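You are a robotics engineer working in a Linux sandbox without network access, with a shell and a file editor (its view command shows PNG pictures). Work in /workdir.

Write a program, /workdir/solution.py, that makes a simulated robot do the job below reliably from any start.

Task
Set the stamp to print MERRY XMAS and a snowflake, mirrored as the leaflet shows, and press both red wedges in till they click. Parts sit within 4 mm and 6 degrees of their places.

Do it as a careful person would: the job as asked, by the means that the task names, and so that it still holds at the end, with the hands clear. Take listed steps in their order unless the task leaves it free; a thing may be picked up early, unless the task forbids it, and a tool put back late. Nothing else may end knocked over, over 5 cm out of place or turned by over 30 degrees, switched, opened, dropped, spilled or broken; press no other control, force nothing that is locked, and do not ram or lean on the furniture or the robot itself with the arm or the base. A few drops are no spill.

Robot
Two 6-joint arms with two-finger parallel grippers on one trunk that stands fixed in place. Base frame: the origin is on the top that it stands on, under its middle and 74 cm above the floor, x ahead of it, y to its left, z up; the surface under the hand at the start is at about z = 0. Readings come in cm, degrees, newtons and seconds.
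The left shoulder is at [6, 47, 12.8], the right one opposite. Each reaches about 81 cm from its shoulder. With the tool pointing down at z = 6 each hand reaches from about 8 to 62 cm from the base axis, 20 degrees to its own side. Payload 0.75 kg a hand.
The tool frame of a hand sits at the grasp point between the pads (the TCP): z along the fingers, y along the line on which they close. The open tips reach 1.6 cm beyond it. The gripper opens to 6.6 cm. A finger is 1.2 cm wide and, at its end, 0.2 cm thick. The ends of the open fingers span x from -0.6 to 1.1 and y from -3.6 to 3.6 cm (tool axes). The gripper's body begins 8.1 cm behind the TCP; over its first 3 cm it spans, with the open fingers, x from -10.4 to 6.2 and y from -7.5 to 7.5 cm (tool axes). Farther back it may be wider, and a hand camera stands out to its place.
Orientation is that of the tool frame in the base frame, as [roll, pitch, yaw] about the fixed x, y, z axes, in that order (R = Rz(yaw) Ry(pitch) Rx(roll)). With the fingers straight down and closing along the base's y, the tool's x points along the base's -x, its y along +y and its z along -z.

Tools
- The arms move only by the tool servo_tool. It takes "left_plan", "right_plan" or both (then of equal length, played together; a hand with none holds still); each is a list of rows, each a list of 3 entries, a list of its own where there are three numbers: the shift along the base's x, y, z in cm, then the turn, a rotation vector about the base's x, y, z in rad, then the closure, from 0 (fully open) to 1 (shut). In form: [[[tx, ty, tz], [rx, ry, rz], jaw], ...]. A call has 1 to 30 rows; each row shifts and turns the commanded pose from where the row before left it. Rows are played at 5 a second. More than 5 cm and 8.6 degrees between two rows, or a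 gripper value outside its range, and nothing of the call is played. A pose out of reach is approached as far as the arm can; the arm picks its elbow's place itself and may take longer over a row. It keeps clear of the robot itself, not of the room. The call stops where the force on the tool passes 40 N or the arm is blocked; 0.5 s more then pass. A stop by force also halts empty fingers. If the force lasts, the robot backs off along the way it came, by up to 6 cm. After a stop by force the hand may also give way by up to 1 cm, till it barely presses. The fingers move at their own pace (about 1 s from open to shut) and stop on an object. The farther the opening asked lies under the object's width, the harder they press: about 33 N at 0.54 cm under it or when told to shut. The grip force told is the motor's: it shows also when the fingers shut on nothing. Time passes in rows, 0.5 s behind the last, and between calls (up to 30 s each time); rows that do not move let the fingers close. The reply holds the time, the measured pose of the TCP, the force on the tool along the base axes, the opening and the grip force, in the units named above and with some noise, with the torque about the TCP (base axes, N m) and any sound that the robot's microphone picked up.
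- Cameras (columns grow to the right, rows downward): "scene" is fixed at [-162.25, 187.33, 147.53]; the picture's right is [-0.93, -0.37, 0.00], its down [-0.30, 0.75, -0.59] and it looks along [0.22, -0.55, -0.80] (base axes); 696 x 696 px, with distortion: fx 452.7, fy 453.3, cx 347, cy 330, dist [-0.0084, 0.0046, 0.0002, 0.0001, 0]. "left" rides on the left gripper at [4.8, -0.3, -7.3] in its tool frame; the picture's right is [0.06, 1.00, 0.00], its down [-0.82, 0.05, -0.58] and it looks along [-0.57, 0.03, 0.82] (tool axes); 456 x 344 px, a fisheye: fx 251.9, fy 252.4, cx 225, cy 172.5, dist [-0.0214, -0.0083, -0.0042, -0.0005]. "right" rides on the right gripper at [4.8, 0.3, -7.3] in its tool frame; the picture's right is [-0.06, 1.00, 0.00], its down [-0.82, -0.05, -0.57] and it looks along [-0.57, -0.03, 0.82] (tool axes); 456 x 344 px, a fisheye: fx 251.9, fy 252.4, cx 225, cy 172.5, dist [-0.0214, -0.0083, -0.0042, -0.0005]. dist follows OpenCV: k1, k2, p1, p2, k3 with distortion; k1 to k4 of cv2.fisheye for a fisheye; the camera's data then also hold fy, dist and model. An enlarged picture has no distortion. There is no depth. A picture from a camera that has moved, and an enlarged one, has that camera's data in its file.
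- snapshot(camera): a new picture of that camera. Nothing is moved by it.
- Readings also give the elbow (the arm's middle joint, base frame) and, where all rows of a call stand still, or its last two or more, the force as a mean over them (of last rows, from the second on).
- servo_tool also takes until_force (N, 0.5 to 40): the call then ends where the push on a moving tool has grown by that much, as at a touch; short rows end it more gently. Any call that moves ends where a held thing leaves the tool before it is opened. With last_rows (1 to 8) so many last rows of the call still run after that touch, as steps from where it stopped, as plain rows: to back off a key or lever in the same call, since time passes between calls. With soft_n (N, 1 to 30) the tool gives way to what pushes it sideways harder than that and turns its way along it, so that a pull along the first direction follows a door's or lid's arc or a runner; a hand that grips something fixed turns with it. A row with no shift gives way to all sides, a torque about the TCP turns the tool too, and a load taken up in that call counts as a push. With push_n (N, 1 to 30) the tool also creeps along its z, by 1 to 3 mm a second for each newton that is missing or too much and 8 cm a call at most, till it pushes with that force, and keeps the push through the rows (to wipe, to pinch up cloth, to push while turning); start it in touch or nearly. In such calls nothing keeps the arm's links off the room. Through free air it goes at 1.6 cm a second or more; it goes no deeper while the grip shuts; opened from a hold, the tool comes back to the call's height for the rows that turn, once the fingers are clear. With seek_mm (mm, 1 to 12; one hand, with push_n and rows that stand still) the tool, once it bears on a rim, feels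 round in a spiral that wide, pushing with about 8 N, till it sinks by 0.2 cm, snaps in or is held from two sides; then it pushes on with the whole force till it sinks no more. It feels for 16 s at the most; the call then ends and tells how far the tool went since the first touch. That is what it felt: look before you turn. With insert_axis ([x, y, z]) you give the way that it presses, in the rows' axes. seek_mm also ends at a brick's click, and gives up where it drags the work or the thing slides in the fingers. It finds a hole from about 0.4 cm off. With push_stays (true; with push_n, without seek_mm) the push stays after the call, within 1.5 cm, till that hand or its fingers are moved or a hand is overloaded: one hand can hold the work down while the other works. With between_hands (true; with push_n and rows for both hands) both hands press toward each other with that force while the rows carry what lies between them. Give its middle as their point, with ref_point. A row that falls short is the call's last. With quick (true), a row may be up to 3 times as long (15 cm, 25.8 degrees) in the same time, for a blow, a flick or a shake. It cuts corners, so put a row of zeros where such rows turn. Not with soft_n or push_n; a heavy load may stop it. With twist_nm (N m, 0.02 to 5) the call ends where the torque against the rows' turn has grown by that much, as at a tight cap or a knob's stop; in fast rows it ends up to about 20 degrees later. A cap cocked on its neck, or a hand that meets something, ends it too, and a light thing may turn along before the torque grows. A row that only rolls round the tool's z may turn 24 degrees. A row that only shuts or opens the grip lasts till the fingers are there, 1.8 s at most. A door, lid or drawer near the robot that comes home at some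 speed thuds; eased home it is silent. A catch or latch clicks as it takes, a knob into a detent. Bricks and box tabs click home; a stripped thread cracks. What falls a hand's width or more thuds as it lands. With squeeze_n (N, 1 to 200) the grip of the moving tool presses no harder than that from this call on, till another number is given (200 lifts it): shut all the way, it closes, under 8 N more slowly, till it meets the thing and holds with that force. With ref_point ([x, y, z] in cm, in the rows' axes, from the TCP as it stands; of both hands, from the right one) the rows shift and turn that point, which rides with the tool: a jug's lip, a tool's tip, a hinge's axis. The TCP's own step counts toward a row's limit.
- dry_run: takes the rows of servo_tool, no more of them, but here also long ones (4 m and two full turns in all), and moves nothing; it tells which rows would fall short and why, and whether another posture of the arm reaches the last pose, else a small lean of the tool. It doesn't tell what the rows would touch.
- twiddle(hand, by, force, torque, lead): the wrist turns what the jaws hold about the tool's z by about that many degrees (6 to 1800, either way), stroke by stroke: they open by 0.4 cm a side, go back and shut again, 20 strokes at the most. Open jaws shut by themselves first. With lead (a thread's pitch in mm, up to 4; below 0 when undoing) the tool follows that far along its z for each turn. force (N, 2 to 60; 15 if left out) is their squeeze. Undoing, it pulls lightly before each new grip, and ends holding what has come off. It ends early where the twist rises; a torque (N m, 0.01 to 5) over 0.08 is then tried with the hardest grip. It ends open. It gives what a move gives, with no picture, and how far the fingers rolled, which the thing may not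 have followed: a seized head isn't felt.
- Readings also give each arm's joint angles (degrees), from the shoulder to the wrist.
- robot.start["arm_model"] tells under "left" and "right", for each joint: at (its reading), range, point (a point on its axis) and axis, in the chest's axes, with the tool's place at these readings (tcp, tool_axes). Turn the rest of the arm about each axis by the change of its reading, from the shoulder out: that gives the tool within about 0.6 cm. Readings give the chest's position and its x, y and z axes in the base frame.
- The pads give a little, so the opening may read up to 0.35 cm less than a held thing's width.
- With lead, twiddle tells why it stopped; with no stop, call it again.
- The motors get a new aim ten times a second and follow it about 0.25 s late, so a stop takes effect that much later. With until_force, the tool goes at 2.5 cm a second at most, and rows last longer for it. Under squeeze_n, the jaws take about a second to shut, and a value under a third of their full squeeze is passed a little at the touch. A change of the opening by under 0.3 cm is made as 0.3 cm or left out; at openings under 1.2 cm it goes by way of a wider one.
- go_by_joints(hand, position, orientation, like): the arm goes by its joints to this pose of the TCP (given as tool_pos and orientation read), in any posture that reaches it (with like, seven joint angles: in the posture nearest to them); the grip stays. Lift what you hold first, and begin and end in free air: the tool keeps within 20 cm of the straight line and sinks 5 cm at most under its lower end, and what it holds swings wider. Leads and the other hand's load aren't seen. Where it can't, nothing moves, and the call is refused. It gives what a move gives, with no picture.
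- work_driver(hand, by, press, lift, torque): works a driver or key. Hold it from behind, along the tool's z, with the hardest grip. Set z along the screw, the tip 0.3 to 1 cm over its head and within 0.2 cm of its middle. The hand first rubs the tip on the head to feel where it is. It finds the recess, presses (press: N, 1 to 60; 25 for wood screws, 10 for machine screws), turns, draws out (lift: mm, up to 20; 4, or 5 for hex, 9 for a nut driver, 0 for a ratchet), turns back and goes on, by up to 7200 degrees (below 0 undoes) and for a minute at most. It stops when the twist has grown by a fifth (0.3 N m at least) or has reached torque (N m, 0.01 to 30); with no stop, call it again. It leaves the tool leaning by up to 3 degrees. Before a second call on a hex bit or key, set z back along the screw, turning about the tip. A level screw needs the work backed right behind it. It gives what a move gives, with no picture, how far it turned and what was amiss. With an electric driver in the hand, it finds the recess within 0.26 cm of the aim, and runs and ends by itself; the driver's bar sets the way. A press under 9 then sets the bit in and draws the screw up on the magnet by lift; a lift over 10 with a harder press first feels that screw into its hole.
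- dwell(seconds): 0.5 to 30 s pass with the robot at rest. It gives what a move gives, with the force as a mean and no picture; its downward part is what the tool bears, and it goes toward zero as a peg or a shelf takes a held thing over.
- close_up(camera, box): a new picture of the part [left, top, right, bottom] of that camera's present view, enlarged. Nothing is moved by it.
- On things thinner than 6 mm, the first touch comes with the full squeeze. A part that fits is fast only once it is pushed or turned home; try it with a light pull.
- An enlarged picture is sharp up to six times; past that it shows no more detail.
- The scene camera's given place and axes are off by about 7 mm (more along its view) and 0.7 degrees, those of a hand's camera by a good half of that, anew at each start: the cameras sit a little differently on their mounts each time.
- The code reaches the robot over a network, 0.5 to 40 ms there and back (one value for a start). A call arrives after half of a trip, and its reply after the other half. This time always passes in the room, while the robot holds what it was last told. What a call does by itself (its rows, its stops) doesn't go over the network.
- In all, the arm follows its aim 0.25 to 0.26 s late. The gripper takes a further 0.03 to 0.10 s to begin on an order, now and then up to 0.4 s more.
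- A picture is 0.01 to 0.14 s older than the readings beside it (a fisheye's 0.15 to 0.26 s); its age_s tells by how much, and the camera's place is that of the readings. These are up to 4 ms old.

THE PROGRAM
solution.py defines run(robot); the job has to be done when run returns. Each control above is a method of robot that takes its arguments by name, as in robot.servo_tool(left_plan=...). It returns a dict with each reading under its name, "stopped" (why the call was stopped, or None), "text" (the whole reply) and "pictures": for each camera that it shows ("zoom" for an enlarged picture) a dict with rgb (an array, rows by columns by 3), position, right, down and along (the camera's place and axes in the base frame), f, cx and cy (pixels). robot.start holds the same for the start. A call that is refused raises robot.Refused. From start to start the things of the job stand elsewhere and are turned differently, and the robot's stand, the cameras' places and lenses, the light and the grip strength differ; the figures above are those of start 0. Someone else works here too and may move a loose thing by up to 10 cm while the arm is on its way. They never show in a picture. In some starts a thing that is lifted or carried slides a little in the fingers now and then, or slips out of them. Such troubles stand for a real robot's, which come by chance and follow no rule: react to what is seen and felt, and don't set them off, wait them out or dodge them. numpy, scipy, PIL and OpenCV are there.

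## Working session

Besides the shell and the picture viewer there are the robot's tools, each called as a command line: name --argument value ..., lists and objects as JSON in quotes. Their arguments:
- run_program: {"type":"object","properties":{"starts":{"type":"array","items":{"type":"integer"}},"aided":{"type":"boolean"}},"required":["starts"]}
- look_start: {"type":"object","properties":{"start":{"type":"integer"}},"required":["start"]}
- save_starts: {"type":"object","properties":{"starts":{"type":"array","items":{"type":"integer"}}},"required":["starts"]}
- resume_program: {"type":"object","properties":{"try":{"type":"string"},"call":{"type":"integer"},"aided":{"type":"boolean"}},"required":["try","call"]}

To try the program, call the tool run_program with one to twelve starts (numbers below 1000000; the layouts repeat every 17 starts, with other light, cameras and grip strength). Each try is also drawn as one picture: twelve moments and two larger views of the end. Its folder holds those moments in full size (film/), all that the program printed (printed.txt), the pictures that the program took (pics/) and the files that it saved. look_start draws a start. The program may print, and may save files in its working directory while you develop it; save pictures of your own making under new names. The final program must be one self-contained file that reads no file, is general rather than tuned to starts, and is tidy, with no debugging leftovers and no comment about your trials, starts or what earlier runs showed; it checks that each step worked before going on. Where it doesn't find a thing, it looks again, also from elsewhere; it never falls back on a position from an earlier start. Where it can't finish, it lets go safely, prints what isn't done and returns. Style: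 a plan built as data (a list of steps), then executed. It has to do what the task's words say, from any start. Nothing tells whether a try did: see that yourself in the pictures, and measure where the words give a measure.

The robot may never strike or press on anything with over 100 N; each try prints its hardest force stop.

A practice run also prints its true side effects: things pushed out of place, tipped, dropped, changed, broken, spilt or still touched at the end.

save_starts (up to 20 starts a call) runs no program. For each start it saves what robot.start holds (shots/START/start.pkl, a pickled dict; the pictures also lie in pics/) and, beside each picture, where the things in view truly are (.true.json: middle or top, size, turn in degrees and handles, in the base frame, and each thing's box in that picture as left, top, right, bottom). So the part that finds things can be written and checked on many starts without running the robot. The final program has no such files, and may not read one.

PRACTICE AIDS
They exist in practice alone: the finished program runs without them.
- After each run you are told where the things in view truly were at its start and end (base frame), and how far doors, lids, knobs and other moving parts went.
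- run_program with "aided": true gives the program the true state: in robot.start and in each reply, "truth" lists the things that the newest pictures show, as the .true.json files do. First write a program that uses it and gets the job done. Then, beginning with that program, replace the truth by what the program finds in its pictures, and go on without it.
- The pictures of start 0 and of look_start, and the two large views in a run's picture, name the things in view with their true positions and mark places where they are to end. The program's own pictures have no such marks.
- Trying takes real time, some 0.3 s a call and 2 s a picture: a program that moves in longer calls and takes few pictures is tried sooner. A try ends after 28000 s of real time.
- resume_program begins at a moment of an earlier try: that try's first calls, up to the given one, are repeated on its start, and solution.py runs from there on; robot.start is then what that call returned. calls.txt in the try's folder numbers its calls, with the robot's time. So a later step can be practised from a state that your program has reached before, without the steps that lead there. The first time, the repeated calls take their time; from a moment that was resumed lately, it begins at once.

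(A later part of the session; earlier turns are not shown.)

```bash
cd /workdir && cat src/00_head.py src/10_math.py src/20_view.py
```

```text
"""Sets a stamp to print MERRY XMAS and a snowflake, and locks both rows with the red wedges."""
import itertools
from collections import namedtuple
from copy import copy
from functools import partial

import cv2
import numpy as np
from numpy.lib.stride_tricks import sliding_window_view
from scipy.ndimage import gaussian_filter1d
from scipy.optimize import least_squares
from scipy.signal import detrend
from scipy.spatial import ConvexHull
from scipy.spatial.transform import Rotation

BLOCK_SIZE = (1.6, 2.0, 2.5)
BODY_TOP, PAD_TOP, FACE_HEIGHT, PAD_HALF = 2.2, 2.28, 2.4, (0.755, 0.955)
WEDGE_SIZE = (1.4, 2.0, 2.0)
HOLDER_SIZE, HOLDER_TOP, FLOOR = (11.8, 8.6, 1.6), 1.6, 0.6
ROW_Y = (2.2, -2.2)
WEDGE = "wedge"


# ---------------------------------------------------------------- poses

inv = np.linalg.inv
norm = np.linalg.norm


def pose_of(rotation=np.eye(3), position=(0, 0, 0)):
    pose = np.eye(4)
    pose[:3, :3], pose[:3, 3] = rotation, position
    return pose


def shift(x, y, z):
    return pose_of(position=(x, y, z))


def turn(axis, degrees):
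    return pose_of(Rotation.from_euler(axis, degrees, degrees=True).as_matrix())


def small_move(step):
    """The pose given by a shift and a rotation vector."""
    return pose_of(Rotation.from_rotvec(step[3:]).as_matrix(), step[:3])


def move_of(pose):
    """The inverse of small_move."""
    return np.r_[pose[:3, 3], Rotation.from_matrix(pose[:3, :3]).as_rotvec()]


def gap_between(pose, goal):
    """Shift and rotation vector, in the outer frame's axes, from pose to goal."""
    return np.r_[goal[:3, 3] - pose[:3, 3], Rotation.from_matrix(goal[:3, :3] @ pose[:3, :3].T).as_rotvec()]


def apply(pose, points):
    return np.asarray(points, float) @ pose[:3, :3].T + pose[:3, 3]


def from_axes(axes, position):
    """A pose from three roughly orthonormal axes."""
    left, _, right = np.linalg.svd(np.array(axes, float).T)
    return pose_of(left @ right, position)


def unit(vectors):
    return vectors / (norm(vectors, axis=-1, keepdims=True) + 1e-12)


def yaw_of(pose):
    return np.degrees(np.arctan2(pose[1, 0], pose[0, 0]))


def tilt_of(pose):
    return np.degrees(np.arccos(np.clip(pose[2, 2], -1, 1)))


def on_table(x, y, yaw):
    return shift(x, y, 0) @ turn("z", yaw)


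def levelled(pose):
    return on_table(pose[0, 3], pose[1, 3], yaw_of(pose))


def wrapped(degrees, period=360):
    return (degrees + period / 2) % period - period / 2


# ---------------------------------------------------------------- pictures

class Lens:
    """The optics that took a picture."""

    def __init__(self, picture):
        self.f = picture["f"]
        self.scale = np.array([self.f, picture.get("fy", self.f)])
        self.centre = np.array([picture["cx"], picture["cy"]])
        self.size = np.array(picture["rgb"].shape[1::-1])
        self.dist = picture["dist"] if picture.get("model") == "fisheye" else None

    def project(self, points):
        """Pixels of points given in the camera's frame."""
        if self.dist is None:
            flat = points[..., :2] / np.maximum(points[..., 2:], 1e-3)
        else:
            radius = norm(points[..., :2], axis=-1, keepdims=True) + 1e-9
            angle = np.minimum(np.arctan2(radius, points[..., 2:]), 1.35)
            flat = points[..., :2] / radius * angle * (1 + sum(k * angle ** (2 * i + 2) for i, k in enumerate(self.dist)))
        return flat * self.scale + self.centre


class View:
    """One picture of the hand camera, its colours balanced on the table. Places are given in the base frame."""

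    def __init__(self, picture, balance, camera, fingers):
        self.lens, self.camera, self.fingers = Lens(picture), camera, fingers
        self.eye, self.to_camera = camera[:3, 3], inv(camera)
        self.rgb = cv2.GaussianBlur(picture["rgb"].astype(np.float32), (0, 0), 0.7) * np.float32(balance)

    def project(self, points):
        return self.lens.project(apply(self.to_camera, points))

    def per_cm(self, points):
        return self.lens.f / np.median(norm(points - self.eye, axis=-1))

    def shows(self, points, solids=(), margin=5):
        """Which points are in the picture, and hidden neither by the fingers nor by these convex solids."""
        pixels = self.project(points)
        shown = np.all((pixels > margin) & (pixels < self.lens.size - 1 - margin), -1)
        for corners in (*self.fingers, *solids):
            planes = ConvexHull(corners).equations
            rate = (points - self.eye) @ planes[:, :3].T + 1e-12
            share = -(planes[:, :3] @ self.eye + planes[:, 3]) / rate
            shown &= np.where(rate < 0, share, 0).max(-1) >= np.where(rate > 0, share, 1).min(-1)
        return shown

    def sample(self, pixels):
        maps = np.float32(pixels).reshape(len(pixels), -1, 2)
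        return cv2.remap(self.rgb, maps, None, cv2.INTER_LINEAR).reshape(pixels.shape[:-1] + (3,))

    def plan_view(self, frame, half, per_cm):
        """The picture redrawn on the x-y plane of a frame, rows along y, and the place of each of its pixels."""
        ticks = np.arange(-round(half * per_cm), round(half * per_cm) + 1) / per_cm
        x, y = np.meshgrid(ticks, ticks)
        points = apply(frame, np.stack([x, y, 0 * x], -1))
        return self.sample(self.project(points)), points


def table_balance(picture):
    """Colour gains that make the table a neutral mid grey."""
    rgb = picture["rgb"][5:110, 60:-60].reshape(-1, 3).astype(float)
    return 110 / np.median(rgb, 0)


def is_red(rgb):
    return (rgb[..., 0] > 1.75 * rgb[..., 1] + 6) & (rgb[..., 1] < 1.35 * rgb[..., 2] + 8)


def is_wood(rgb):
    """The colours of a block: its wooden body and its salmon pad."""
    return (rgb[..., 0] > 1.38 * rgb[..., 2] + 4) & ~is_red(rgb)


def is_grey(rgb):
    return (rgb[..., 1] > 42) & (abs(rgb[..., 0] - rgb[..., 2]) < 0.2 * rgb[..., 1] + 3)


# An edge is sought in one mix of the colours, which falls on leaving the known side of the edge.
# Edges of the holder's grey top may rise or fall; there the first one from the inside counts.
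GREY, RED, PAD, WOOD = range(4)
EDGE_MIX = np.array([[0.3, 0.4, 0.3], [1, -0.5, -0.5], [1, 0, 0], [1, 0, -1]])
EDGE_STRENGTH = np.array([2.0, 2.0, 3.5, 1.5])


def edge_table(points, tangents, outward, kind):
    """Edge samples as rows: point, tangent, direction out of the known side, kind."""
    points = np.asarray(points, float)
    rest = [np.broadcast_to(a, points.shape) for a in (tangents, outward)]
    return np.c_[points, rest[0], rest[1], np.full(len(points), kind)]


def find_edges(view, pose, edges, reach):
    """Where the picture shows each edge sample: pixel, normal, and whether it was found."""
    points = apply(pose, edges[:, :3])
    pixels, per_cm = view.project(points), view.per_cm(points)
    tangent = unit(view.project(apply(pose, edges[:, :3] + 0.01 * edges[:, 3:6])) - pixels)
    normal = tangent[:, ::-1] * [-1, 1]
    outward = view.project(apply(pose, edges[:, :3] + 0.01 * edges[:, 6:9])) - pixels
    normal *= np.sign((normal * outward).sum(1))[:, None]
    span = max(2.0, round(reach * per_cm))
    across = np.arange(-span - 3, span + 3.1, 0.5)
    along = np.linspace(-1, 1, 5) * np.clip(0.04 * per_cm, 1, 3)
    profile = view.sample(pixels[:, None, None] + normal[:, None, None] * across[:, None, None]
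                          + tangent[:, None, None] * along[:, None]).mean(2)
    kind = edges[:, 9].astype(int)
    fall = -gaussian_filter1d((profile * EDGE_MIX[kind][:, None]).sum(2), 1.5, axis=1, order=1, mode="nearest") * 2
    fall[kind == GREY] = abs(fall[kind == GREY])
    inner = fall[:, 5:-5]
    peaks = (inner >= fall[:, 4:-6]) & (inner > fall[:, 6:-4]) & (inner > EDGE_STRENGTH[kind][:, None])
    strength = np.where(peaks, inner, 0)
    first = (strength > 0.3 * strength.max(1, keepdims=True)).argmax(1)
    best = np.where(kind == GREY, first, strength.argmax(1)) + 5
    rows = np.arange(len(edges))
    before, peak, after = (fall[rows, best + i] for i in (-1, 0, 1))
    offset = across[best] + 0.25 * (before - after) / np.minimum(before - 2 * peak + after, -1e-6)
    inside, outside = profile[rows, best - 5], profile[rows, best + 5]
    warmth_falls = outside[:, 0] - outside[:, 2] < 0.6 * (inside[:, 0] - inside[:, 2])
    colour_fits = np.choose(kind, [is_grey(inside) & ~is_wood(outside), is_red(inside),
                                   inside[:, 0] > np.maximum(1.25 * inside[:, 2], 1.5 * outside[:, 0]),
                                   is_wood(inside) & warmth_falls])
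    return pixels + normal * offset[:, None], normal, peaks.any(1) & colour_fits


Fit = namedtuple("Fit", "pose spread support found")
NUDGE = 1e-4
NUDGES = [small_move(NUDGE * step) for step in np.eye(6)]


def fit_pose(view, guess, edges_from, slack, reaches, solids=()):
    """Fits a model's pose to the edges in a picture.

    edges_from(eye) gives the model's edges as seen from a point of its frame; slack holds the standard deviations
    (cm, rad) of the guess in its own axes. The result tells the pose, its standard deviations, and the share and
    the number of the edge samples in sight that were found.
    """
    pose, failed = guess, Fit(guess, np.array(slack), 0.0, 0)
    prior = np.diag(1 / np.asarray(slack, float) ** 2)
    for reach in reaches:
        edges = edges_from(apply(inv(pose), view.eye))
        edges = edges[view.shows(apply(pose, edges[:, :3]), solids)]
        if len(edges) < 8:
            return failed
        found, normal, good = find_edges(view, pose, edges, reach)
        points, found, normal = edges[good, :3], found[good], normal[good]
        if len(points) < 8:
            return failed
        per_cm = view.per_cm(apply(pose, points))
        scale = max(reach / 4, 0.5 / per_cm)

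        def misses(trial):
            return ((view.project(apply(trial, points)) - found) * normal).sum(1) / per_cm

        for _ in range(3):
            miss = misses(pose)
            slope = np.stack([(misses(pose @ nudge) - miss) / NUDGE for nudge in NUDGES], 1)
            weight = 1 / (1 + (miss / scale) ** 2) ** 2 / (0.02 ** 2 + (1 / per_cm) ** 2)
            information = slope.T @ (slope * weight[:, None]) + prior
            pose = pose @ small_move(-np.linalg.solve(information, slope.T @ (weight * miss)
                                                      + prior @ move_of(inv(guess) @ pose)))
    close = (abs(misses(pose)) < 0.02 + 0.8 / per_cm).sum()
    return Fit(pose, np.sqrt(np.diag(inv(information))), close / len(edges), close)


def best_fit(fits):
    return max(fits, key=lambda fit: fit.support * fit.found)
```

```bash
cd /workdir && cat src/30_models.py src/35_find.py
```

```text
# ---------------------------------------------------------------- shapes of the parts

def rectangle_edges(x0, x1, y0, y1, z, kind, known_inside=True, spacing=0.3):
    corners = np.array([[x0, y0, z], [x1, y0, z], [x1, y1, z], [x0, y1, z]], float)
    sides = []
    for start, end in zip(corners, np.roll(corners, -1, 0)):
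        length, tangent = norm(end - start), unit(end - start)
        inset = min(0.45, 0.3 * length) if length > 3 else 0.15
        at = np.linspace(inset, length - inset, max(int(length / spacing), 9 if length > 1 else 2))
        outward = np.cross(tangent, [0, 0, 1]) * (1 if known_inside else -1)
        sides.append(edge_table(start + at[:, None] * tangent, tangent, outward, kind))
    return np.vstack(sides)


def box_outline(half, radius, centre, eye, kind):
    """The outline of a box with rounded edges as seen from eye."""
    core, eye = np.array(half) - radius, eye - centre
    sides = []
    for axis, sign_a, sign_b in itertools.product(range(3), (1, -1), (1, -1)):
        a, b = (axis + 1) % 3, (axis + 2) % 3
        if (sign_a * eye[a] > core[a]) != (sign_b * eye[b] > core[b]):
            points = np.zeros((12, 3))
            points[:, axis] = np.linspace(-0.85, 0.85, 12) * core[axis]
            points[:, a], points[:, b] = sign_a * core[a], sign_b * core[b]
            outward = unit(np.cross(np.eye(3)[axis], points[0] - eye))
            outward *= np.sign(outward @ points[0])
            sides.append(edge_table(points + radius * outward + centre, np.eye(3)[axis], outward, kind))
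    return np.vstack(sides)


def box_corners(pose, size, margin=0.0):
    """The corners of a box whose frame lies under its middle."""
    signs = np.array(list(itertools.product((-1, 1), repeat=3)))
    return apply(pose, signs * (np.array(size) / 2 + margin) + [0, 0, size[2] / 2])


def snowflake_lines():
    lines = []
    for angle in np.radians(90 + 60 * np.arange(6)):
        def heading(by):
            return np.array([np.cos(angle + by), np.sin(angle + by)])
        lines.append([(0, 0), 0.665 * heading(0)])
        for root, length in ((0.265, 0.2), (0.45, 0.145)):
            fork = root * heading(0)
            lines.append([fork + length * heading(0.8), fork, fork + length * heading(-0.8)])
    return lines


class Glyph:
    """The raised, mirrored sign on a block, drawn in round-ended strokes."""

    def __init__(self, lines, half_width=0.131, reversible=False):
        self.strokes = np.array([pair for line in lines for pair in zip(line, line[1:])], float)
        self.half_width, self.reversible = half_width, reversible
        points, normals = [], []
        for start, end in self.strokes:
            tangent = unit(end - start)
            side = tangent[::-1] * [-1, 1]
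            rim = [(start + at * tangent, sign * side)
                   for at in np.arange(0.04, norm(end - start), 0.09) for sign in (1, -1)]
            rim += [(tip, sign * tangent * np.cos(a) + side * np.sin(a))
                    for tip, sign in ((start, -1), (end, 1)) for a in (-0.8, 0, 0.8)]
            points += [point + half_width * normal for point, normal in rim]
            normals += [normal for _, normal in rim]
        points, normals = np.array(points), np.array(normals)
        free = self.distance(points + 0.09 * normals) > 0.08
        self.rim, self.normals = points[free], normals[free]

    def distance(self, points):
        start, run = self.strokes[:, 0], self.strokes[:, 1] - self.strokes[:, 0]
        share = np.clip(((points[:, None] - start) * run).sum(2) / (run * run).sum(1), 0, 1)
        return norm(points[:, None] - start - share[..., None] * run, axis=2).min(1) - self.half_width

    def edges(self, eye):
        """The sign's outline against the pad: the foot of the walls that face the eye, the top of the others."""
        facing = ((eye[:2] - self.rim) * self.normals).sum(1) > 0
        points = np.c_[self.rim, np.where(facing, PAD_TOP, BLOCK_SIZE[2])]
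        normals = np.c_[self.normals, np.zeros(len(points))]
        beside = points + 0.06 * normals
        sight = (eye - beside) / (eye - beside)[:, 2:]
        backdrop = beside - sight * (beside[:, 2:] - PAD_TOP)
        clear = np.all(abs(backdrop[:, :2]) < PAD_HALF, 1)
        for height in np.linspace(0, BLOCK_SIZE[2] - PAD_TOP, 3):
            clear &= self.distance((backdrop + height * sight)[:, :2]) > 0.03
        return edge_table(points, np.cross(normals, [0, 0, 1]), -normals, PAD)[clear]


GLYPHS = {
    "M": Glyph([[(-0.52, -0.72), (-0.52, 0.72), (0, -0.21), (0.52, 0.72), (0.52, -0.72)]]),
    "E": Glyph([[(-0.41, 0.72), (0.415, 0.72), (0.415, -0.72), (-0.41, -0.72)], [(0.415, 0), (-0.255, 0)]]),
    "R": Glyph([[(0.415, -0.72), (0.415, 0.72), (-0.19, 0.72), (-0.425, 0.5), (-0.425, 0.19), (-0.19, -0.025),
                 (0.415, -0.025)], [(-0.06, -0.025), (-0.465, -0.72)]]),
    "Y": Glyph([[(-0.515, 0.72), (0, 0), (0.515, 0.72)], [(0, 0), (0, -0.72)]]),
    "X": Glyph([[(-0.46, -0.72), (0.46, 0.72)], [(-0.46, 0.72), (0.46, -0.72)]], reversible=True),
    "A": Glyph([[(-0.52, -0.72), (0, 0.72), (0.52, -0.72)], [(-0.355, -0.26), (0.355, -0.26)]]),
    "S": Glyph([[(-0.4, 0.52), (-0.2, 0.72), (0.2, 0.72), (0.4, 0.52), (0.4, 0.285), (0.28, 0.13), (-0.28, -0.13),
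                 (-0.4, -0.285), (-0.4, -0.52), (-0.2, -0.72), (0.2, -0.72), (0.4, -0.52)]], reversible=True),
    "*": Glyph(snowflake_lines(), half_width=0.052, reversible=True),
}


def block_edges(sign, eye):
    """A block's edges in its own frame: origin under its middle, the sign upright along y."""
    half = np.array([*BLOCK_SIZE[:2], BODY_TOP]) / 2
    body = box_outline(half, 0.06, np.array([0, 0, half[2]]), eye, WOOD)
    pad = rectangle_edges(-PAD_HALF[0], PAD_HALF[0], -PAD_HALF[1], PAD_HALF[1], PAD_TOP, WOOD)
    sight = eye - pad[:, :3]
    overhangs = -(sight * pad[:, 6:9]).sum(1) > 0.4 * sight[:, 2]
    return np.vstack([GLYPHS[sign].edges(eye), body[body[:, 2] < BODY_TOP - 0.15], pad[overhangs]])


def plain_box_edges(size, kind, eye):
    half = np.array(size) / 2
    return box_outline(half, 0.13, np.array([0, 0, half[2]]), eye, kind)


HOLDER_EDGES = np.vstack(
    [rectangle_edges(-5.907, 5.907, -4.305, 4.305, HOLDER_TOP, GREY, spacing=0.45),
     rectangle_edges(-5.657, -5.257, -3.3, 3.3, HOLDER_TOP, RED)]
    + [rectangle_edges(-4.93, 4.93, y - 1.185, y + 1.185, HOLDER_TOP, GREY, known_inside=False) for y in ROW_Y])
PAD_EDGES = np.vstack([edge_table([(-3.456, y + d, FLOOR) for d in np.linspace(-0.7, 0.7, 8)], (0, 1, 0), (1, 0, 0), RED)
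                       for y in ROW_Y])


def holder_edges(eye):
    """The holder's edges in its own frame: origin under its middle, the red bar towards -x."""
    points = PAD_EDGES[:, :3]
    at_top = points + (eye - points) * (HOLDER_TOP - FLOOR) / (eye[2] - FLOOR)
    in_sight = (at_top[:, 0] > -4.6) & (abs(abs(at_top[:, 1]) - ROW_Y[0]) < 0.95)
    return np.vstack([HOLDER_EDGES, PAD_EDGES[in_sight]])


# ---------------------------------------------------------------- finding things in a picture

PLAN_SCALE = 12                                        # pixels per cm of a picture redrawn from above
LOOSE = (2, 2, 2, 0.1, 0.1, 0.1)                       # slack of a fit: nothing known
LEVEL = (0.4, 0.4, 0.04, 0.004, 0.004, 0.15)           # slack of a fit: resting on the table
FINE, COARSE = (0.12, 0.07, 0.05), (0.4, 0.25, 0.12, 0.06)


def peaks_of(scores, places, least, spacing):
    """Indices of the best scores, no two of them nearer than spacing."""
    left, peaks = np.flatnonzero(scores > least), []
    while len(left):
        peaks.append(left[scores[left].argmax()])
        left = left[norm(places[left] - places[peaks[-1]], axis=1) > spacing]
    return peaks


def find_holder(view, centre, half, slack):
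    """Looks for the red bar and fits the holder beside it. Gives the best fit, or None."""
    image, places = view.plan_view(shift(*centre[:2], HOLDER_TOP), half, PLAN_SCALE)
    red = is_red(image).astype(np.float32)
    x, y = np.mgrid[-45:46, -45:46][::-1] / PLAN_SCALE
    yaws, scores = np.arange(0, 360, 4), []
    for yaw in np.radians(yaws):
        across, along = x * np.cos(yaw) + y * np.sin(yaw), abs(y * np.cos(yaw) - x * np.sin(yaw))
        bar = (abs(across) < 0.17) & (along < 3.2)
        beside = ((across < -0.35) & (across > -0.7) | (abs(across) < 0.3) & (along > 3.45)) & (along < 3.75)
        scores.append(cv2.filter2D(red, -1, np.float32(bar / bar.sum() - beside / beside.sum())).ravel())
    scores, places, fits = np.array(scores), places.reshape(-1, 3), []
    for peak in peaks_of(scores.max(0), places, 0.4, 4)[:2]:
        for yaw in yaws[scores[:, peak].argmax()] + np.array([0, 180]):
            guess = on_table(*places[peak, :2], yaw)
            sight = unit(apply(inv(guess), view.eye))
            fits += [fit_pose(view, guess @ shift(*(nearer * sight)) @ turn("z", by) @ shift(5.457, 0, 0),
                              holder_edges, slack, COARSE)
                     for by in (-3, 0, 3) for nearer in (-slack[2] / 2, 0, slack[2] / 2)]
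    fits = [fit for fit in fits if fit.support > 0.6 and fit.found > 70 and tilt_of(fit.pose) < 15]
    return best_fit(fits) if fits else None


class SignReader:
    """Finds the faces of blocks by correlating the picture with each sign at each turn."""

    RADIUS, YAWS = 14, np.arange(0, 360, 7.5)

    def __init__(self):
        y, x = np.mgrid[-self.RADIUS:self.RADIUS + 1, -self.RADIUS:self.RADIUS + 1].reshape(2, -1) / PLAN_SCALE
        grids = [np.c_[x * np.cos(a) + y * np.sin(a), y * np.cos(a) - x * np.sin(a)] for a in np.radians(self.YAWS)]
        self.masks = np.float32([np.all(abs(grid) < np.array(PAD_HALF) - 0.03, 1) for grid in grids])
        patterns = np.float32([[np.tanh((glyph.distance(grid) - 0.02) / 0.07) for grid in grids]
                               for glyph in GLYPHS.values()]) * self.masks
        patterns -= self.masks * (patterns.sum(2) / self.masks.sum(1))[..., None]
        self.patterns = unit(patterns)

    def find(self, view, frame, half, least=0.6):
        """(score, sign, pose) of each block whose face lies near the middle of the frame's x-y plane."""
        image, places = view.plan_view(frame, half + self.RADIUS / PLAN_SCALE, PLAN_SCALE)
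        inner = np.s_[self.RADIUS:-self.RADIUS, self.RADIUS:-self.RADIUS]
        share = cv2.blur(is_wood(image).astype(np.float32), (19, 19))[inner]
        rows, columns = np.nonzero((share > 0.25) & (share < 0.93))
        if not len(rows):
            return []
        windows = sliding_window_view(image[..., 0] - 0.5 * image[..., 2], (2 * self.RADIUS + 1,) * 2)
        patches, places = windows[rows, columns].reshape(len(rows), -1), places[inner][rows, columns]
        variance = patches ** 2 @ self.masks.T - (patches @ self.masks.T) ** 2 / self.masks.sum(1)
        scores = np.stack([patches @ patterns.T / np.sqrt(np.maximum(variance, 0) + 25 * self.masks.sum(1))
                           for patterns in self.patterns], 1)
        blocks = []
        for peak in peaks_of(scores.max((1, 2)), places, least, 1.35):
            sign, yaw = np.unravel_index(scores[peak].argmax(), scores[peak].shape)
            pose = pose_of(frame[:3, :3], places[peak]) @ turn("z", self.YAWS[yaw]) @ shift(0, 0, -FACE_HEIGHT)
            blocks.append((scores[peak].max(), list(GLYPHS)[sign], pose))
        return blocks


def find_leaflet(view):
    """A frame on the line where the leaflet stands on the table, x pointing away from the robot, or None."""
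    image, places = view.plan_view(shift(55, -25, 0), 24, 4)
    paper = (image[..., 0] > 135) & (image[..., 0] > image[..., 2] + 5) & ~is_wood(image) & ~is_red(image)
    paper &= view.shows(places)
    rows = np.flatnonzero(paper.any(1))
    front = places[rows, paper[rows].argmax(1)]
    if len(front) < 30:
        return None
    lines = [on_table(x, y, yaw) for x, y, _ in front[::3] for yaw in range(-30, 31)]
    votes = [(abs(apply(inv(line), front)[:, 0]) < 0.35).sum() for line in lines]
    return lines[np.argmax(votes)] if max(votes) >= 30 else None


def level_slack(pose):
    """LEVEL in the axes of a thing that lies on any of its sides."""
    return np.sqrt(np.reshape(LEVEL, (2, 3)) ** 2 @ pose[:3, :3] ** 2).ravel()


def turned_about_middle(size, rotation):
    return shift(0, 0, size[2] / 2) @ rotation @ shift(0, 0, -size[2] / 2)


def outline_of(points):
    hull = cv2.convexHull(np.float32(points[:, :2]))
    moments = cv2.moments(hull)
    return hull, moments["m00"], np.array([moments["m10"], moments["m01"]]) / (moments["m00"] + 1e-9)


def find_boxes(view, centre, half, size, kind):
    """Fits of the plain boxes of this size and colour that lie on the table, on whichever side."""
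    image, places = view.plan_view(shift(*centre[:2], 1), half + 2, PLAN_SCALE)
    coloured = np.uint8(is_red(image) if kind == RED else is_wood(image))
    count, labels = cv2.connectedComponents(cv2.morphologyEx(coloured, cv2.MORPH_OPEN, np.ones((3, 3))))
    fits = []
    for label in range(1, count):
        outline, area, middle = outline_of(places[labels == label])
        if not 2 < area < 12 or abs(middle - centre[:2]).max() > half:
            continue
        if not view.shows(np.c_[outline[:, 0], np.ones(len(outline))], margin=8).all():
            continue
        trials = []
        for rest in (np.eye(4), turn("y", 90), turn("x", 90)):
            height = abs(rest[2, :3]) @ size
            guesses = []
            for yaw in range(0, 180, 6):
                pose = on_table(*middle, yaw) @ shift(0, 0, height / 2) @ rest @ shift(0, 0, -size[2] / 2)
                corners = box_corners(pose, size, -0.06)
                model, model_area, model_middle = outline_of(
                    view.eye + (corners - view.eye) * (1 - view.eye[2]) / (corners[:, 2:] - view.eye[2]))
                shared = cv2.intersectConvexConvex(outline, np.float32(model + middle - model_middle))[0]
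                guesses.append((shared / (area + model_area - shared), shift(*(middle - model_middle), 0) @ pose))
            overlap, guess = max(guesses, key=lambda guess: guess[0])
            if overlap > 0.75:
                trials.append(fit_pose(view, guess, partial(plain_box_edges, size, kind), level_slack(guess), (0.2, *FINE)))
        trials = [fit for fit in trials if fit.support > 0.6 and fit.found > 30]
        fits += [max(trials, key=lambda fit: fit.support)] if trials else []
    return fits


def rib_contrast(view, pose):
    """How strongly the three ribs show on the top of a wedge at this pose; None where that face is not in sight."""
    x, y = np.meshgrid(np.linspace(-0.45, 0.45, 19), np.linspace(-0.74, 0.74, 75))
    points = apply(pose, np.stack([x, y, 0 * x + WEDGE_SIZE[2] + 0.035], -1))
    if unit(view.eye - points[37, 9]) @ pose[:3, 2] < -0.12 or not view.shows(points).all():
        return None
    thirds = view.sample(view.project(points)).mean(1).reshape(3, 25, 3)
    thirds = detrend(thirds, axis=1) / thirds[..., 0].mean()
    alike = min(np.mean(a * b) for a, b in itertools.combinations(thirds, 2))
    return np.sqrt(max(alike, 0))
```

```bash
cd /workdir && cat src/40_arm.py src/50_room.py
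```

```text
# ---------------------------------------------------------------- the arm

# The corners of a finger, with a little to spare, in the tool's axes and from the face of its pad.
FINGER = np.array([(x, y, z) for z, xs, ys in ((1.7, (-0.25, 1.05), (0, 0.35)), (-4, (-1.15, 2.5), (0, 2.8)))
                   for x in xs for y in ys])


class Trouble(Exception):
    """Something did not work; the step that met it looks again and retries."""


def hand_down(yaw, lean=0.0):
    """Fingers down, the camera on the side opposite to the heading yaw; lean tips the wrist towards the heading."""
    return turn("z", yaw) @ turn("y", 180 + lean)


class Arm:
    """The right arm. Poses given and told are true poses: the readings corrected by the calibration."""

    JOINTS = [0, 1, 3, 4, 5, 6]
    PLAY = np.radians([0.24, 0.38, 0.4, 0, 0.07, 0.28])     # how far, at least, friction keeps each joint behind its aim
    OPEN = 6.6
    REST = 3        # still rows after a move, so that the next picture shows the arm at rest

    def __init__(self, robot):
        self.robot = robot
        model, chest = robot.start["arm_model"]["right"], np.array(robot.start["chest position"])
        self.zero = np.radians(model["at"])[self.JOINTS]
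        self.limits = np.radians(model["range"])[self.JOINTS]
        self.axes = unit(np.array(model["axis"])[self.JOINTS])
        self.points = np.array(model["point"])[self.JOINTS] + chest
        self.home = from_axes(model["tool_axes"], np.array(model["tcp"]) + chest)
        self.offsets, self.play, self.closure = np.zeros(6), np.zeros(6), 0.0
        self.note(robot.start)
        picture = robot.start["pictures"]["right"]
        self.lens, self.balance = Lens(picture), table_balance(picture)
        camera = from_axes([picture[axis] for axis in ("right", "down", "along")], picture["position"])
        self.given_mount = self.mount = inv(self.forward(self.joints)) @ camera

    def note(self, reply):
        self.reply = reply
        read = pose_of(Rotation.from_euler("xyz", reply["right_orientation"], degrees=True).as_matrix(),
                       reply["right_tool_pos"])
        self.joints = self.refine(read, np.radians(reply["right_joint angles"])[self.JOINTS])[0]
        self.width = reply["right_grip_width"]

    @property
    def pose(self):
        return self.forward(self.joints + self.offsets)

    @property
    def camera(self):
        return self.pose @ self.mount

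    def bearing(self, point):
        """The direction (degrees) from the shoulder to a point."""
        return np.degrees(np.arctan2(point[1] - self.points[1, 1], point[0] - self.points[1, 0]))

    def chain(self, joints):
        """The tool's pose and its Jacobian."""
        pose, axes, points = np.eye(4), [], []
        turns = Rotation.from_rotvec(self.axes * (joints - self.zero)[:, None]).as_matrix()
        for axis, point, rotation in zip(self.axes, self.points, turns):
            axes.append(pose[:3, :3] @ axis)
            points.append(apply(pose, point))
            pose = pose @ pose_of(rotation, point - rotation @ point)
        pose = pose @ self.home
        return pose, np.vstack([np.cross(axes, pose[:3, 3] - np.array(points)).T, np.transpose(axes)])

    def forward(self, joints):
        return self.chain(joints)[0]

    def refine(self, goal, joints):
        for _ in range(25):
            pose, jacobian = self.chain(joints)
            step = np.linalg.lstsq(jacobian, gap_between(pose, goal), rcond=None)[0]
            joints = joints + step / max(1, abs(step).max() / 0.5)
            if abs(step).max() < 1e-5:
                return joints, True
        return joints, False

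    def solve(self, goal, margin=6):
        """The joint readings at which the tool is truly at goal, or None where that is not well within reach."""
        wrist = apply(goal, (0, 0, -20)) - self.points[1]
        if norm(wrist) > 59.2:
            return None
        bearing = np.arctan2(wrist[1], wrist[0])
        roll = np.radians(wrapped(np.degrees(bearing - np.arctan2(goal[1, 1], goal[0, 1])) + 90))
        joints, solved = self.refine(goal, np.array([bearing, 0.3, 1.6, 0, 1.2, roll]))
        joints = np.radians(wrapped(np.degrees(joints - self.offsets)))
        room = np.minimum(joints - self.limits[:, 0], self.limits[:, 1] - joints)
        return joints if solved and room.min() > np.radians(margin) and joints[4] > 0.25 else None

    def line(self, start, end, step=3.0):
        """Poses along a straight line between two postures, with the hand turning the way the joints allow."""
        first, last = self.forward(start), self.forward(end)
        count = int(max(norm(last[:3, 3] - first[:3, 3]) / step, abs(end - start).max() / 0.13,
                        norm(gap_between(first, last)[3:]) / 0.11)) + 1
        while True:
            poses = [pose_of(self.forward(start + (end - start) * share)[:3, :3],
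                             first[:3, 3] + (last[:3, 3] - first[:3, 3]) * share)
                     for share in np.linspace(0, 1, count + 1)]
            if all(norm(gap_between(a, b)[3:]) < 0.14 for a, b in zip(poses, poses[1:])):
                return poses
            count += 1 + count // 5

    def rows(self, poses):
        gaps = [gap_between(a, b) for a, b in zip(poses, poses[1:])]
        return [[gap[:3].tolist(), gap[3:].tolist(), self.closure] for gap in gaps]

    def play_rows(self, rows, **options):
        for first in range(0, len(rows), 30):
            self.note(self.robot.servo_tool(right_plan=rows[first:first + 30], **options))
            if self.reply["stopped"]:
                break
        return self.reply["stopped"]

    def drive(self, target, step=3.0, **options):
        """One straight move to these joint readings; the aim first crosses each joint's play."""
        start, wanted = self.joints, target - self.joints
        moving = abs(wanted) > np.radians(0.03)
        lead = np.where(moving, np.sign(wanted) * self.PLAY, self.play)
        poses = [self.forward(start + self.play)] + self.line(start + lead, start + lead + wanted * moving, step)
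        stopped = self.play_rows(self.rows(poses + poses[-1:] * self.REST), **options)
        stuck = moving & (np.sign(wanted) * (self.joints - start) < np.minimum(0.3 * abs(wanted), np.radians(0.12)))
        self.play = np.where(stuck, 0.6 * lead, lead)
        return stopped

    def aim_for(self, goal):
        """Joint readings for goal. A small sideways step is left to the wrist, whose joints do not stick."""
        target = self.solve(goal, margin=1)
        if target is None:
            raise Trouble("a pose is out of reach")
        pose, jacobian = self.chain(self.joints + self.offsets)
        gap, wanted = gap_between(pose, goal), target - self.joints
        for held in ([0, 1, 2], [0]):
            step = wanted.copy()
            step[held] = 0
            step[3:5] += np.linalg.lstsq(jacobian[:3, 3:5], gap[:3] - jacobian[:3] @ step, rcond=None)[0]
            step[5] += jacobian[3:, 5] @ (gap[3:] - jacobian[3:] @ step)
            left = gap - jacobian @ step
            if norm(left[:3]) < 0.06 and norm(left[3:]) < 0.014 and abs(wanted[held]).max() < 0.012:
                step[5] *= abs(step[5]) > 0.008
                return self.joints + step
        return target

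    def move(self, goal, within=0.3, step=3.0, rounds=4):
        """Goes straight to goal and trims until the tool is that close, as far as the rounds allow."""
        for _ in range(rounds):
            stopped = self.drive(self.aim_for(goal), step)
            if stopped:
                raise Trouble(f"the arm was stopped ({stopped})")
            gap = gap_between(self.pose, goal)
            if norm(gap[:3]) < within and norm(gap[3:]) < 0.02 + 0.05 * within:
                return
            if norm(gap[:3]) > 3:
                raise Trouble("the arm fell short")

    def allows(self, postures):
        """Whether the robot's own check lets the arm go through these postures in straight lines."""
        poses = [self.forward(self.joints)]
        for start, end in zip([self.joints] + postures[:-1], postures):
            line = self.line(start, end, 6.0)
            poses += line[:0:-5][::-1]
        return "every row is in reach" in self.robot.dry_run(right_plan=self.rows(poses)[:30])["text"]

    def grip(self, opening):
        self.closure = float(np.clip(1 - opening / self.OPEN, 0, 1))
        self.play_rows([[[0, 0, 0], [0, 0, 0], self.closure]] * 2)

    def view_of(self, picture):
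        fingers = [apply(self.pose, (FINGER + [0, self.width / 2, 0]) * [1, side, 1]) for side in (1, -1)]
        return View(picture, self.balance, self.camera, fingers)

    def zoom(self, point, radius):
        """An enlarged picture of what lies within that radius of a point."""
        point = apply(inv(self.camera), point)
        half = np.clip(self.lens.f * np.arctan(radius / norm(point)), 36, 150)
        centre = np.clip(self.lens.project(point), half, self.lens.size - half)
        reply = self.robot.close_up(camera="right", box=np.r_[centre - half, centre + half].tolist())
        return self.view_of(reply["pictures"]["zoom"])

    def snapshot(self):
        return self.view_of(self.robot.snapshot(camera="right")["pictures"]["right"])

    def calibrate(self, sightings):
        """Fits joint offsets and the camera's mount to sightings of one thing that stands on the table.

        A sighting holds the joint readings and the thing's pose in the camera's frame. Returns how far off (cm) each is.
        """
        def gaps(values):
            mount, thing = self.given_mount @ small_move(values[6:12]), on_table(*values[12:])
            return np.array([gap_between(self.forward(joints + values[:6]) @ mount @ seen, thing)
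                             for joints, seen in sightings])

        def residuals(values):
            return np.r_[(gaps(values) / np.r_[[0.06] * 3, [0.003] * 3]).ravel(),
                         values[:6] / 0.04, values[6:9] / 0.4, values[9:12] / 0.008]

        first = self.forward(sightings[0][0] + self.offsets) @ self.mount @ sightings[0][1]
        guess = np.r_[self.offsets, move_of(inv(self.given_mount) @ self.mount), first[:2, 3], yaw_of(first)]
        values = least_squares(residuals, guess, loss="soft_l1", f_scale=2.5, x_scale="jac").x
        self.offsets, self.mount = values[:6], self.given_mount @ small_move(values[6:12])
        return norm(gaps(values)[:, :3], axis=1)


# ---------------------------------------------------------------- moving about

def distance_to_box(points, pose, size):
    beyond = abs(apply(inv(pose), points) - [0, 0, size[2] / 2]) - np.array(size) / 2
    return norm(np.maximum(beyond, 0), axis=-1)


class Mover:
    """Chooses poses and routes that keep the hand's body off the table, the things on it and the robot."""

    BODY = np.array([(x, side * y, z) for side in (1, -1) for x, y, z in
                     [(-10.4, 2.5, -9), (-10.4, 2.5, -16), (-7, 2.5, -8.1), (6.2, 2.2, -7.3), (6.2, 2.2, -11),
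                      (2, 7.5, -8.1), (-2, 7.5, -8.1), (2, 7.5, -12), (-2, 7.5, -12), (3, 4, -20), (-3, 4, -20)]])
    POSTS = [(0, 0, 5.0, 9), (0, 0, 2.5, 200), (6, -47, 8, 16)]     # the robot's own: x, y, radius, height
    LEAFLET_SLOPE = 0.5
    SIGHT = np.radians(18)          # from the fingers' direction: the camera's best line of sight past them
    HUB = (27, -30, 14)

    def __init__(self, arm):
        self.arm, self.leaflet, self.margin = arm, None, 4.0
        self.boxes = list           # gives (pose, size) of the things on the table

    def is_clear(self, pose):
        body = apply(pose, self.BODY)
        for x, y, radius, height in self.POSTS:
            if np.any((norm(body[:, :2] - (x, y), axis=1) < radius + self.margin) & (body[:, 2] < height + self.margin)):
                return False
        low = body[body[:, 2] < 5.5]
        if len(low) and (low[:, 2].min() < 1.3 or low[:, 1].max() > -8
                         or any(distance_to_box(low, *box).min() < 2.6 for box in self.boxes())):
            return False
        if self.leaflet is None:
            return True
        ahead, _, height = apply(inv(self.leaflet), body).T
        return bool(np.all(ahead < self.LEAFLET_SLOPE * height - self.margin))

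    def admits(self, *poses):
        return all(self.is_clear(pose) for pose in poses) and all(self.arm.solve(pose) is not None for pose in poses)

    def leg_is_clear(self, start, end):
        offsets = self.arm.offsets
        return all(self.is_clear(pose) and self.arm.solve(pose, margin=0) is not None
                   for pose in self.arm.line(start + offsets, end + offsets)[1:-1])

    def hubs_from(self, posture):
        hubs = [self.arm.solve(shift(*self.HUB) @ hand_down(heading)) for heading in range(0, 360, 30)]
        hubs = sorted((hub for hub in hubs if hub is not None), key=lambda hub: abs(hub[5] - posture[5]))
        return itertools.islice((hub for hub in hubs if self.leg_is_clear(posture, hub)), 2)

    def routes(self, goal):
        start, end = self.arm.joints, self.arm.solve(goal, margin=1)
        if end is None:
            return
        if self.leg_is_clear(start, end):
            yield [end]
        for first, last in itertools.product(self.hubs_from(start), self.hubs_from(end)):
            yield [first, last, end]

    def go(self, goal, within=0.6):
        """Takes the hand through free air to goal. Tells whether there was a way."""
        for route in self.routes(goal):
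            if self.arm.allows(route):
                for posture in route[:-1]:
                    self.arm.move(self.arm.forward(posture + self.arm.offsets), within=3)
                self.arm.move(goal, within)
                return True
        return False

    def viewpoint(self, point, distance, heading, lean):
        """The pose from which the camera sees a point past the fingers."""
        seen_at = self.arm.mount[:3, 3] + distance * np.array([-np.sin(self.SIGHT), 0, np.cos(self.SIGHT)])
        return shift(*point) @ hand_down(heading, lean) @ shift(*-seen_at)

    def look_at(self, point, distance, heading=None, lean=np.degrees(SIGHT)):
        """Goes to the admitted viewpoint that is nearest to this heading and lean. Tells whether there was one."""
        bearing = self.arm.bearing(point) if heading is None else heading
        choices = sorted(itertools.product(range(-180, 180, 30), range(-30, 43, 6)),
                         key=lambda choice: abs(choice[0]) / 6 + abs(choice[1] - lean))
        poses = (self.viewpoint(point, distance, bearing + by, tip) for by, tip in choices)
        return any(self.go(pose, within=2) for pose in itertools.islice(filter(self.admits, poses), 12))
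```

```bash
cd /workdir && cat src/60_scout.py src/65_grips.py
```

```text
# ---------------------------------------------------------------- what lies where

class Part:
    """A block or a wedge. Its frame lies under its middle when it stands upright."""

    def __init__(self, sign, pose):
        self.sign, self.pose = sign, pose
        self.size = np.array(WEDGE_SIZE if sign == WEDGE else BLOCK_SIZE)
        self.known_top = sign not in (WEDGE, None)
        self.origin = self

    def at(self, pose):
        """The same part, thought of at another pose."""
        thought = copy(self)
        thought.pose = pose
        return thought

    @property
    def centre(self):
        return apply(self.pose, (0, 0, self.size[2] / 2))

    @property
    def reversible(self):
        return self.sign == WEDGE or GLYPHS[self.sign].reversible

    def corners(self, margin=0.05):
        return box_corners(self.pose, self.size, margin)

    def edges(self, eye):
        return plain_box_edges(self.size, RED, eye) if self.sign == WEDGE else block_edges(self.sign, eye)


def stance_of(part):
    """A level frame on the table under a resting part, along its edges, and the part's size in that frame."""
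    flat = part.pose[:3, np.argmin(abs(part.pose[2, :3]))]
    frame = on_table(*part.centre[:2], np.degrees(np.arctan2(flat[1], flat[0])))
    return frame, abs(inv(frame) @ part.pose)[:3, :3].round() @ part.size


class Scout:
    """Keeps track of the holder and the parts."""

    TILES = [(x, y, 0) for x, ys in ((28, (-22, -37, -52)), (42, (-52, -37, -22, -7)), (28, (-7,)), (14, (-9, -22, -37)))
             for y in ys]
    NEARBY = (0.25, 0.25, 0.08, 0.006, 0.006, 0.015)     # slack of a fit: the holder where it was last seen

    def __init__(self, arm, mover):
        self.arm, self.mover, self.reader = arm, mover, SignReader()
        self.holder, self.loose, self.placed = None, [], []
        mover.boxes = self.boxes

    def boxes(self, without=None):
        """(pose, size) of each thing on the table."""
        boxes = [(part.pose, part.size) for part in self.loose if part is not without]
        boxes += [(self.holder @ part.pose, part.size) for part in self.placed]
        return boxes + [(self.holder, HOLDER_SIZE)] * (self.holder is not None)

    def search_holder(self, slack):
        for tile in self.TILES:
            if self.mover.look_at(tile, 34):
                fit = find_holder(self.arm.zoom(tile, 13), tile, 13, slack)
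                if fit:
                    self.holder = fit.pose
                    return
        raise Trouble("the holder is nowhere to be seen")

    def calibrate(self):
        sightings = []
        for distance, by, lean in [(28, 0, 12), (24, 70, 24), (18, 140, 0), (26, 100, -10), (17, 0, 30), (26, -70, -4),
                                   (18, -140, 18), (15, -80, 6)]:
            centre = apply(self.holder, (0, 0, HOLDER_TOP))
            if self.mover.look_at(centre, distance, self.arm.bearing(centre) + by, lean):
                view = self.arm.zoom(centre, 9)
                fit = find_holder(view, centre, 10, LOOSE)
                if fit:
                    sightings.append((self.arm.joints, view.to_camera @ fit.pose))
                    misses = self.arm.calibrate(sightings)
                    self.holder = levelled(self.arm.camera @ sightings[-1][1])
        print("cal", misses.round(2))

    def on_free_table(self, point):
        inside = np.all(abs(apply(inv(self.holder), point)[:2]) < (5.9, 4.3))
        return not inside and apply(inv(self.mover.leaflet), point)[0] < 0

    def blocks_in(self, view, centre, half):
        blocks = []
        for _, sign, pose in self.reader.find(view, shift(*centre[:2], FACE_HEIGHT), half, least=0.7):
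            part = Part(sign, pose)
            fit = best_fit(fit_pose(view, pose @ turn("z", by), part.edges, LEVEL, FINE)
                           for by in ((0, 60, 120) if sign == "*" else (0,)))
            part.pose = levelled(fit.pose)
            if fit.support > 0.5 and view.shows(part.corners()[1::2]).all():
                blocks.append(part)
        return blocks

    def parts_in(self, view, centre, half):
        wedges = [Part(WEDGE, fit.pose) for fit in find_boxes(view, centre, half, WEDGE_SIZE, RED)]
        return [part for part in self.blocks_in(view, centre, half) + wedges if self.on_free_table(part.centre)]

    def survey(self):
        self.loose = []
        for tile in self.TILES:
            if self.mover.look_at(tile, 34):
                for part in self.parts_in(self.arm.zoom(tile, 12), tile, 11):
                    if all(norm(part.centre - known.centre) > 1.3 for known in self.loose):
                        self.loose.append(part)

    def find_ribs(self, wedge):
        """Looks at a wedge from above and from its sides until the ribs show, and turns its frame to suit."""
        heading = yaw_of(stance_of(wedge)[0])
        for by, lean in ((0, 18), (0, -12), (90, -12), (180, -12), (270, -12)):
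            if not self.mover.look_at(wedge.centre, 15, heading + by, lean):
                continue
            view = self.arm.zoom(wedge.centre, 2.4)
            fits = find_boxes(view, wedge.centre, 1.5, WEDGE_SIZE, RED)
            if not fits:
                raise Trouble("a wedge is not where it was")
            poses = [fits[0].pose @ turned_about_middle(WEDGE_SIZE, turn("x", angle)) for angle in (0, 90, 180, 270)]
            contrasts = [rib_contrast(view, pose) or 0 for pose in poses]
            wedge.pose = poses[np.argmax(contrasts)]
            print("  ribs", np.round(contrasts, 3), wedge.pose[:3, 2])
            if max(contrasts) > 0.011:
                wedge.known_top = True
                return

    def refit_holder(self, view, solids=()):
        solids = [*solids, *(box_corners(self.holder @ part.pose, part.size, 0.12) for part in self.placed)]
        fit = fit_pose(view, self.holder, holder_edges, self.NEARBY, COARSE, solids)
        if fit.support < 0.5 or fit.found < 25:
            raise Trouble("the holder is not where it was")
        self.holder = fit.pose
        return fit


# ---------------------------------------------------------------- choosing grips

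PINCH = np.array([0.42, 0, 1.15])       # the middle of the pads' ends, in the tool's axes
CARRY = 4.2                             # how high a carried part's underside goes
SPARE = 1.1                             # how much wider than a part the fingers open to take it


def raised(pose, by):
    return shift(0, 0, by) @ pose


def pinch_pose(tips, heading, lean, aside=0.0):
    """The tool's pose over a frame's origin, with the lowest corner of the fingertips at the height tips."""
    height = tips + 0.45 * np.cos(np.radians(lean)) + 0.55 * abs(np.sin(np.radians(lean)))
    return shift(aside, 0, height) @ hand_down(heading, lean) @ shift(*-PINCH)


def width_in(grip, part):
    return abs(grip[:3, 1]).round() @ part.size


class Grips:
    """Finds grips, as the tool's pose in a part's frame, that serve both where it is taken and where it is set down."""

    FINGERS = np.array([(x, y, 1.6 - up) for up in np.arange(0, 5, 0.7)
                        for x in np.linspace(-0.15 - 0.17 * up, 0.95 + 0.26 * up, 4) for y in (0, 0.25 + 0.4 * up)])

    def __init__(self, mover, scout):
        self.mover, self.scout = mover, scout

    def serves(self, part, grip):
        """Whether the hand can take or release a loose part at its pose with this grip."""
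        tool = part.pose @ grip
        finger = self.FINGERS + [0, (width_in(grip, part) + SPARE) / 2, 0]
        points = apply(tool, np.vstack([finger, finger * [1, -1, 1]]))
        return (all(distance_to_box(points, *box).min() > 0.25 for box in self.scout.boxes(without=part.origin))
                and self.mover.admits(tool, raised(tool, CARRY)))

    def for_slot(self, part, slot):
        """(part, grip) to set an upright part in a slot; a reversible part may come back turned end for end."""
        versions = [part] + [part.at(part.pose @ turn("z", 180))] * part.reversible
        for lean, heading, version in itertools.product((0, -8, 8, -16, 16), (0, 180), versions):
            grip = pinch_pose(1.32, heading, lean, aside=-0.2)
            tool = self.scout.holder @ slot @ grip
            if self.serves(version, grip) and self.mover.admits(tool, raised(shift(-0.5, 0, 0) @ tool, CARRY)):
                return version, grip
        return None

    def spots(self, part):
        """Free places on the table that the arm reaches with ease, the nearest first."""
        spots = [np.array([x, y, 0.0]) for x in range(18, 42, 3) for y in range(-52, -12, 3)]
        spots = [spot for spot in spots if 24 < norm(spot - [6, -47, 0]) < 42
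                 and all(distance_to_box(spot, *box) > 5 for box in self.scout.boxes(without=part.origin))]
        return sorted(spots, key=lambda spot: norm(spot - part.centre))

    def destination(self, part, grip, poses, suits):
        """The first of these poses (over the origin), at some spot and turn, that the grip serves and that suits."""
        for spot, by, pose in itertools.product(self.spots(part)[:25], sorted(range(-180, 180, 30), key=abs), poses):
            moved = part.at(on_table(*spot[:2], by) @ pose)
            if self.serves(moved, grip) and suits(moved):
                return moved.pose
        return None

    def for_moving(self, part, suits):
        """(grip, pose) to take a part from above and set it down, on the same side, where it suits better."""
        frame, size = stance_of(part)
        over_origin = shift(*-frame[:3, 3]) @ part.pose
        for lean, heading in itertools.product((0, -8, 8, -16, 16, -24, 24), (0, 180, 90, 270)):
            grip = inv(part.pose) @ frame @ pinch_pose(max(size[2] - 1.3, 0.4), heading, lean)
            pose = self.destination(part, grip, [over_origin], suits) if self.serves(part, grip) else None
            if pose is not None:
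                return grip, pose
        return None

    def turning_grips(self, part):
        """(grip, pose over the origin after the turn): the hand leans to the part's top, then over to the other side."""
        frame, size = stance_of(part)
        top = part.pose[:3, 2] if abs(part.pose[2, 2]) < 0.5 else part.pose[:3, 0]
        frame = on_table(*part.centre[:2], np.degrees(np.arctan2(top[1], top[0])))
        for heading, lean in ((0, 36), (180, -44)):
            grip = inv(part.pose) @ frame @ pinch_pose(max(size[2] / 2 - 0.55, 0.25), heading, lean, aside=0.15)
            if self.serves(part, grip):
                turned = pose_of(frame[:3, :3]) @ turn("y", -80) @ inv(frame) @ part.pose
                corners = box_corners(turned, part.size, -0.03)
                yield grip, shift(*-corners.mean(0)[:2], -corners[:, 2].min()) @ turned

    def for_turning(self, part):
        for grip, turned in self.turning_grips(part):
            pose = self.destination(part, grip, [turned], lambda moved: True)
            if pose is not None:
                return grip, pose
        return None
```

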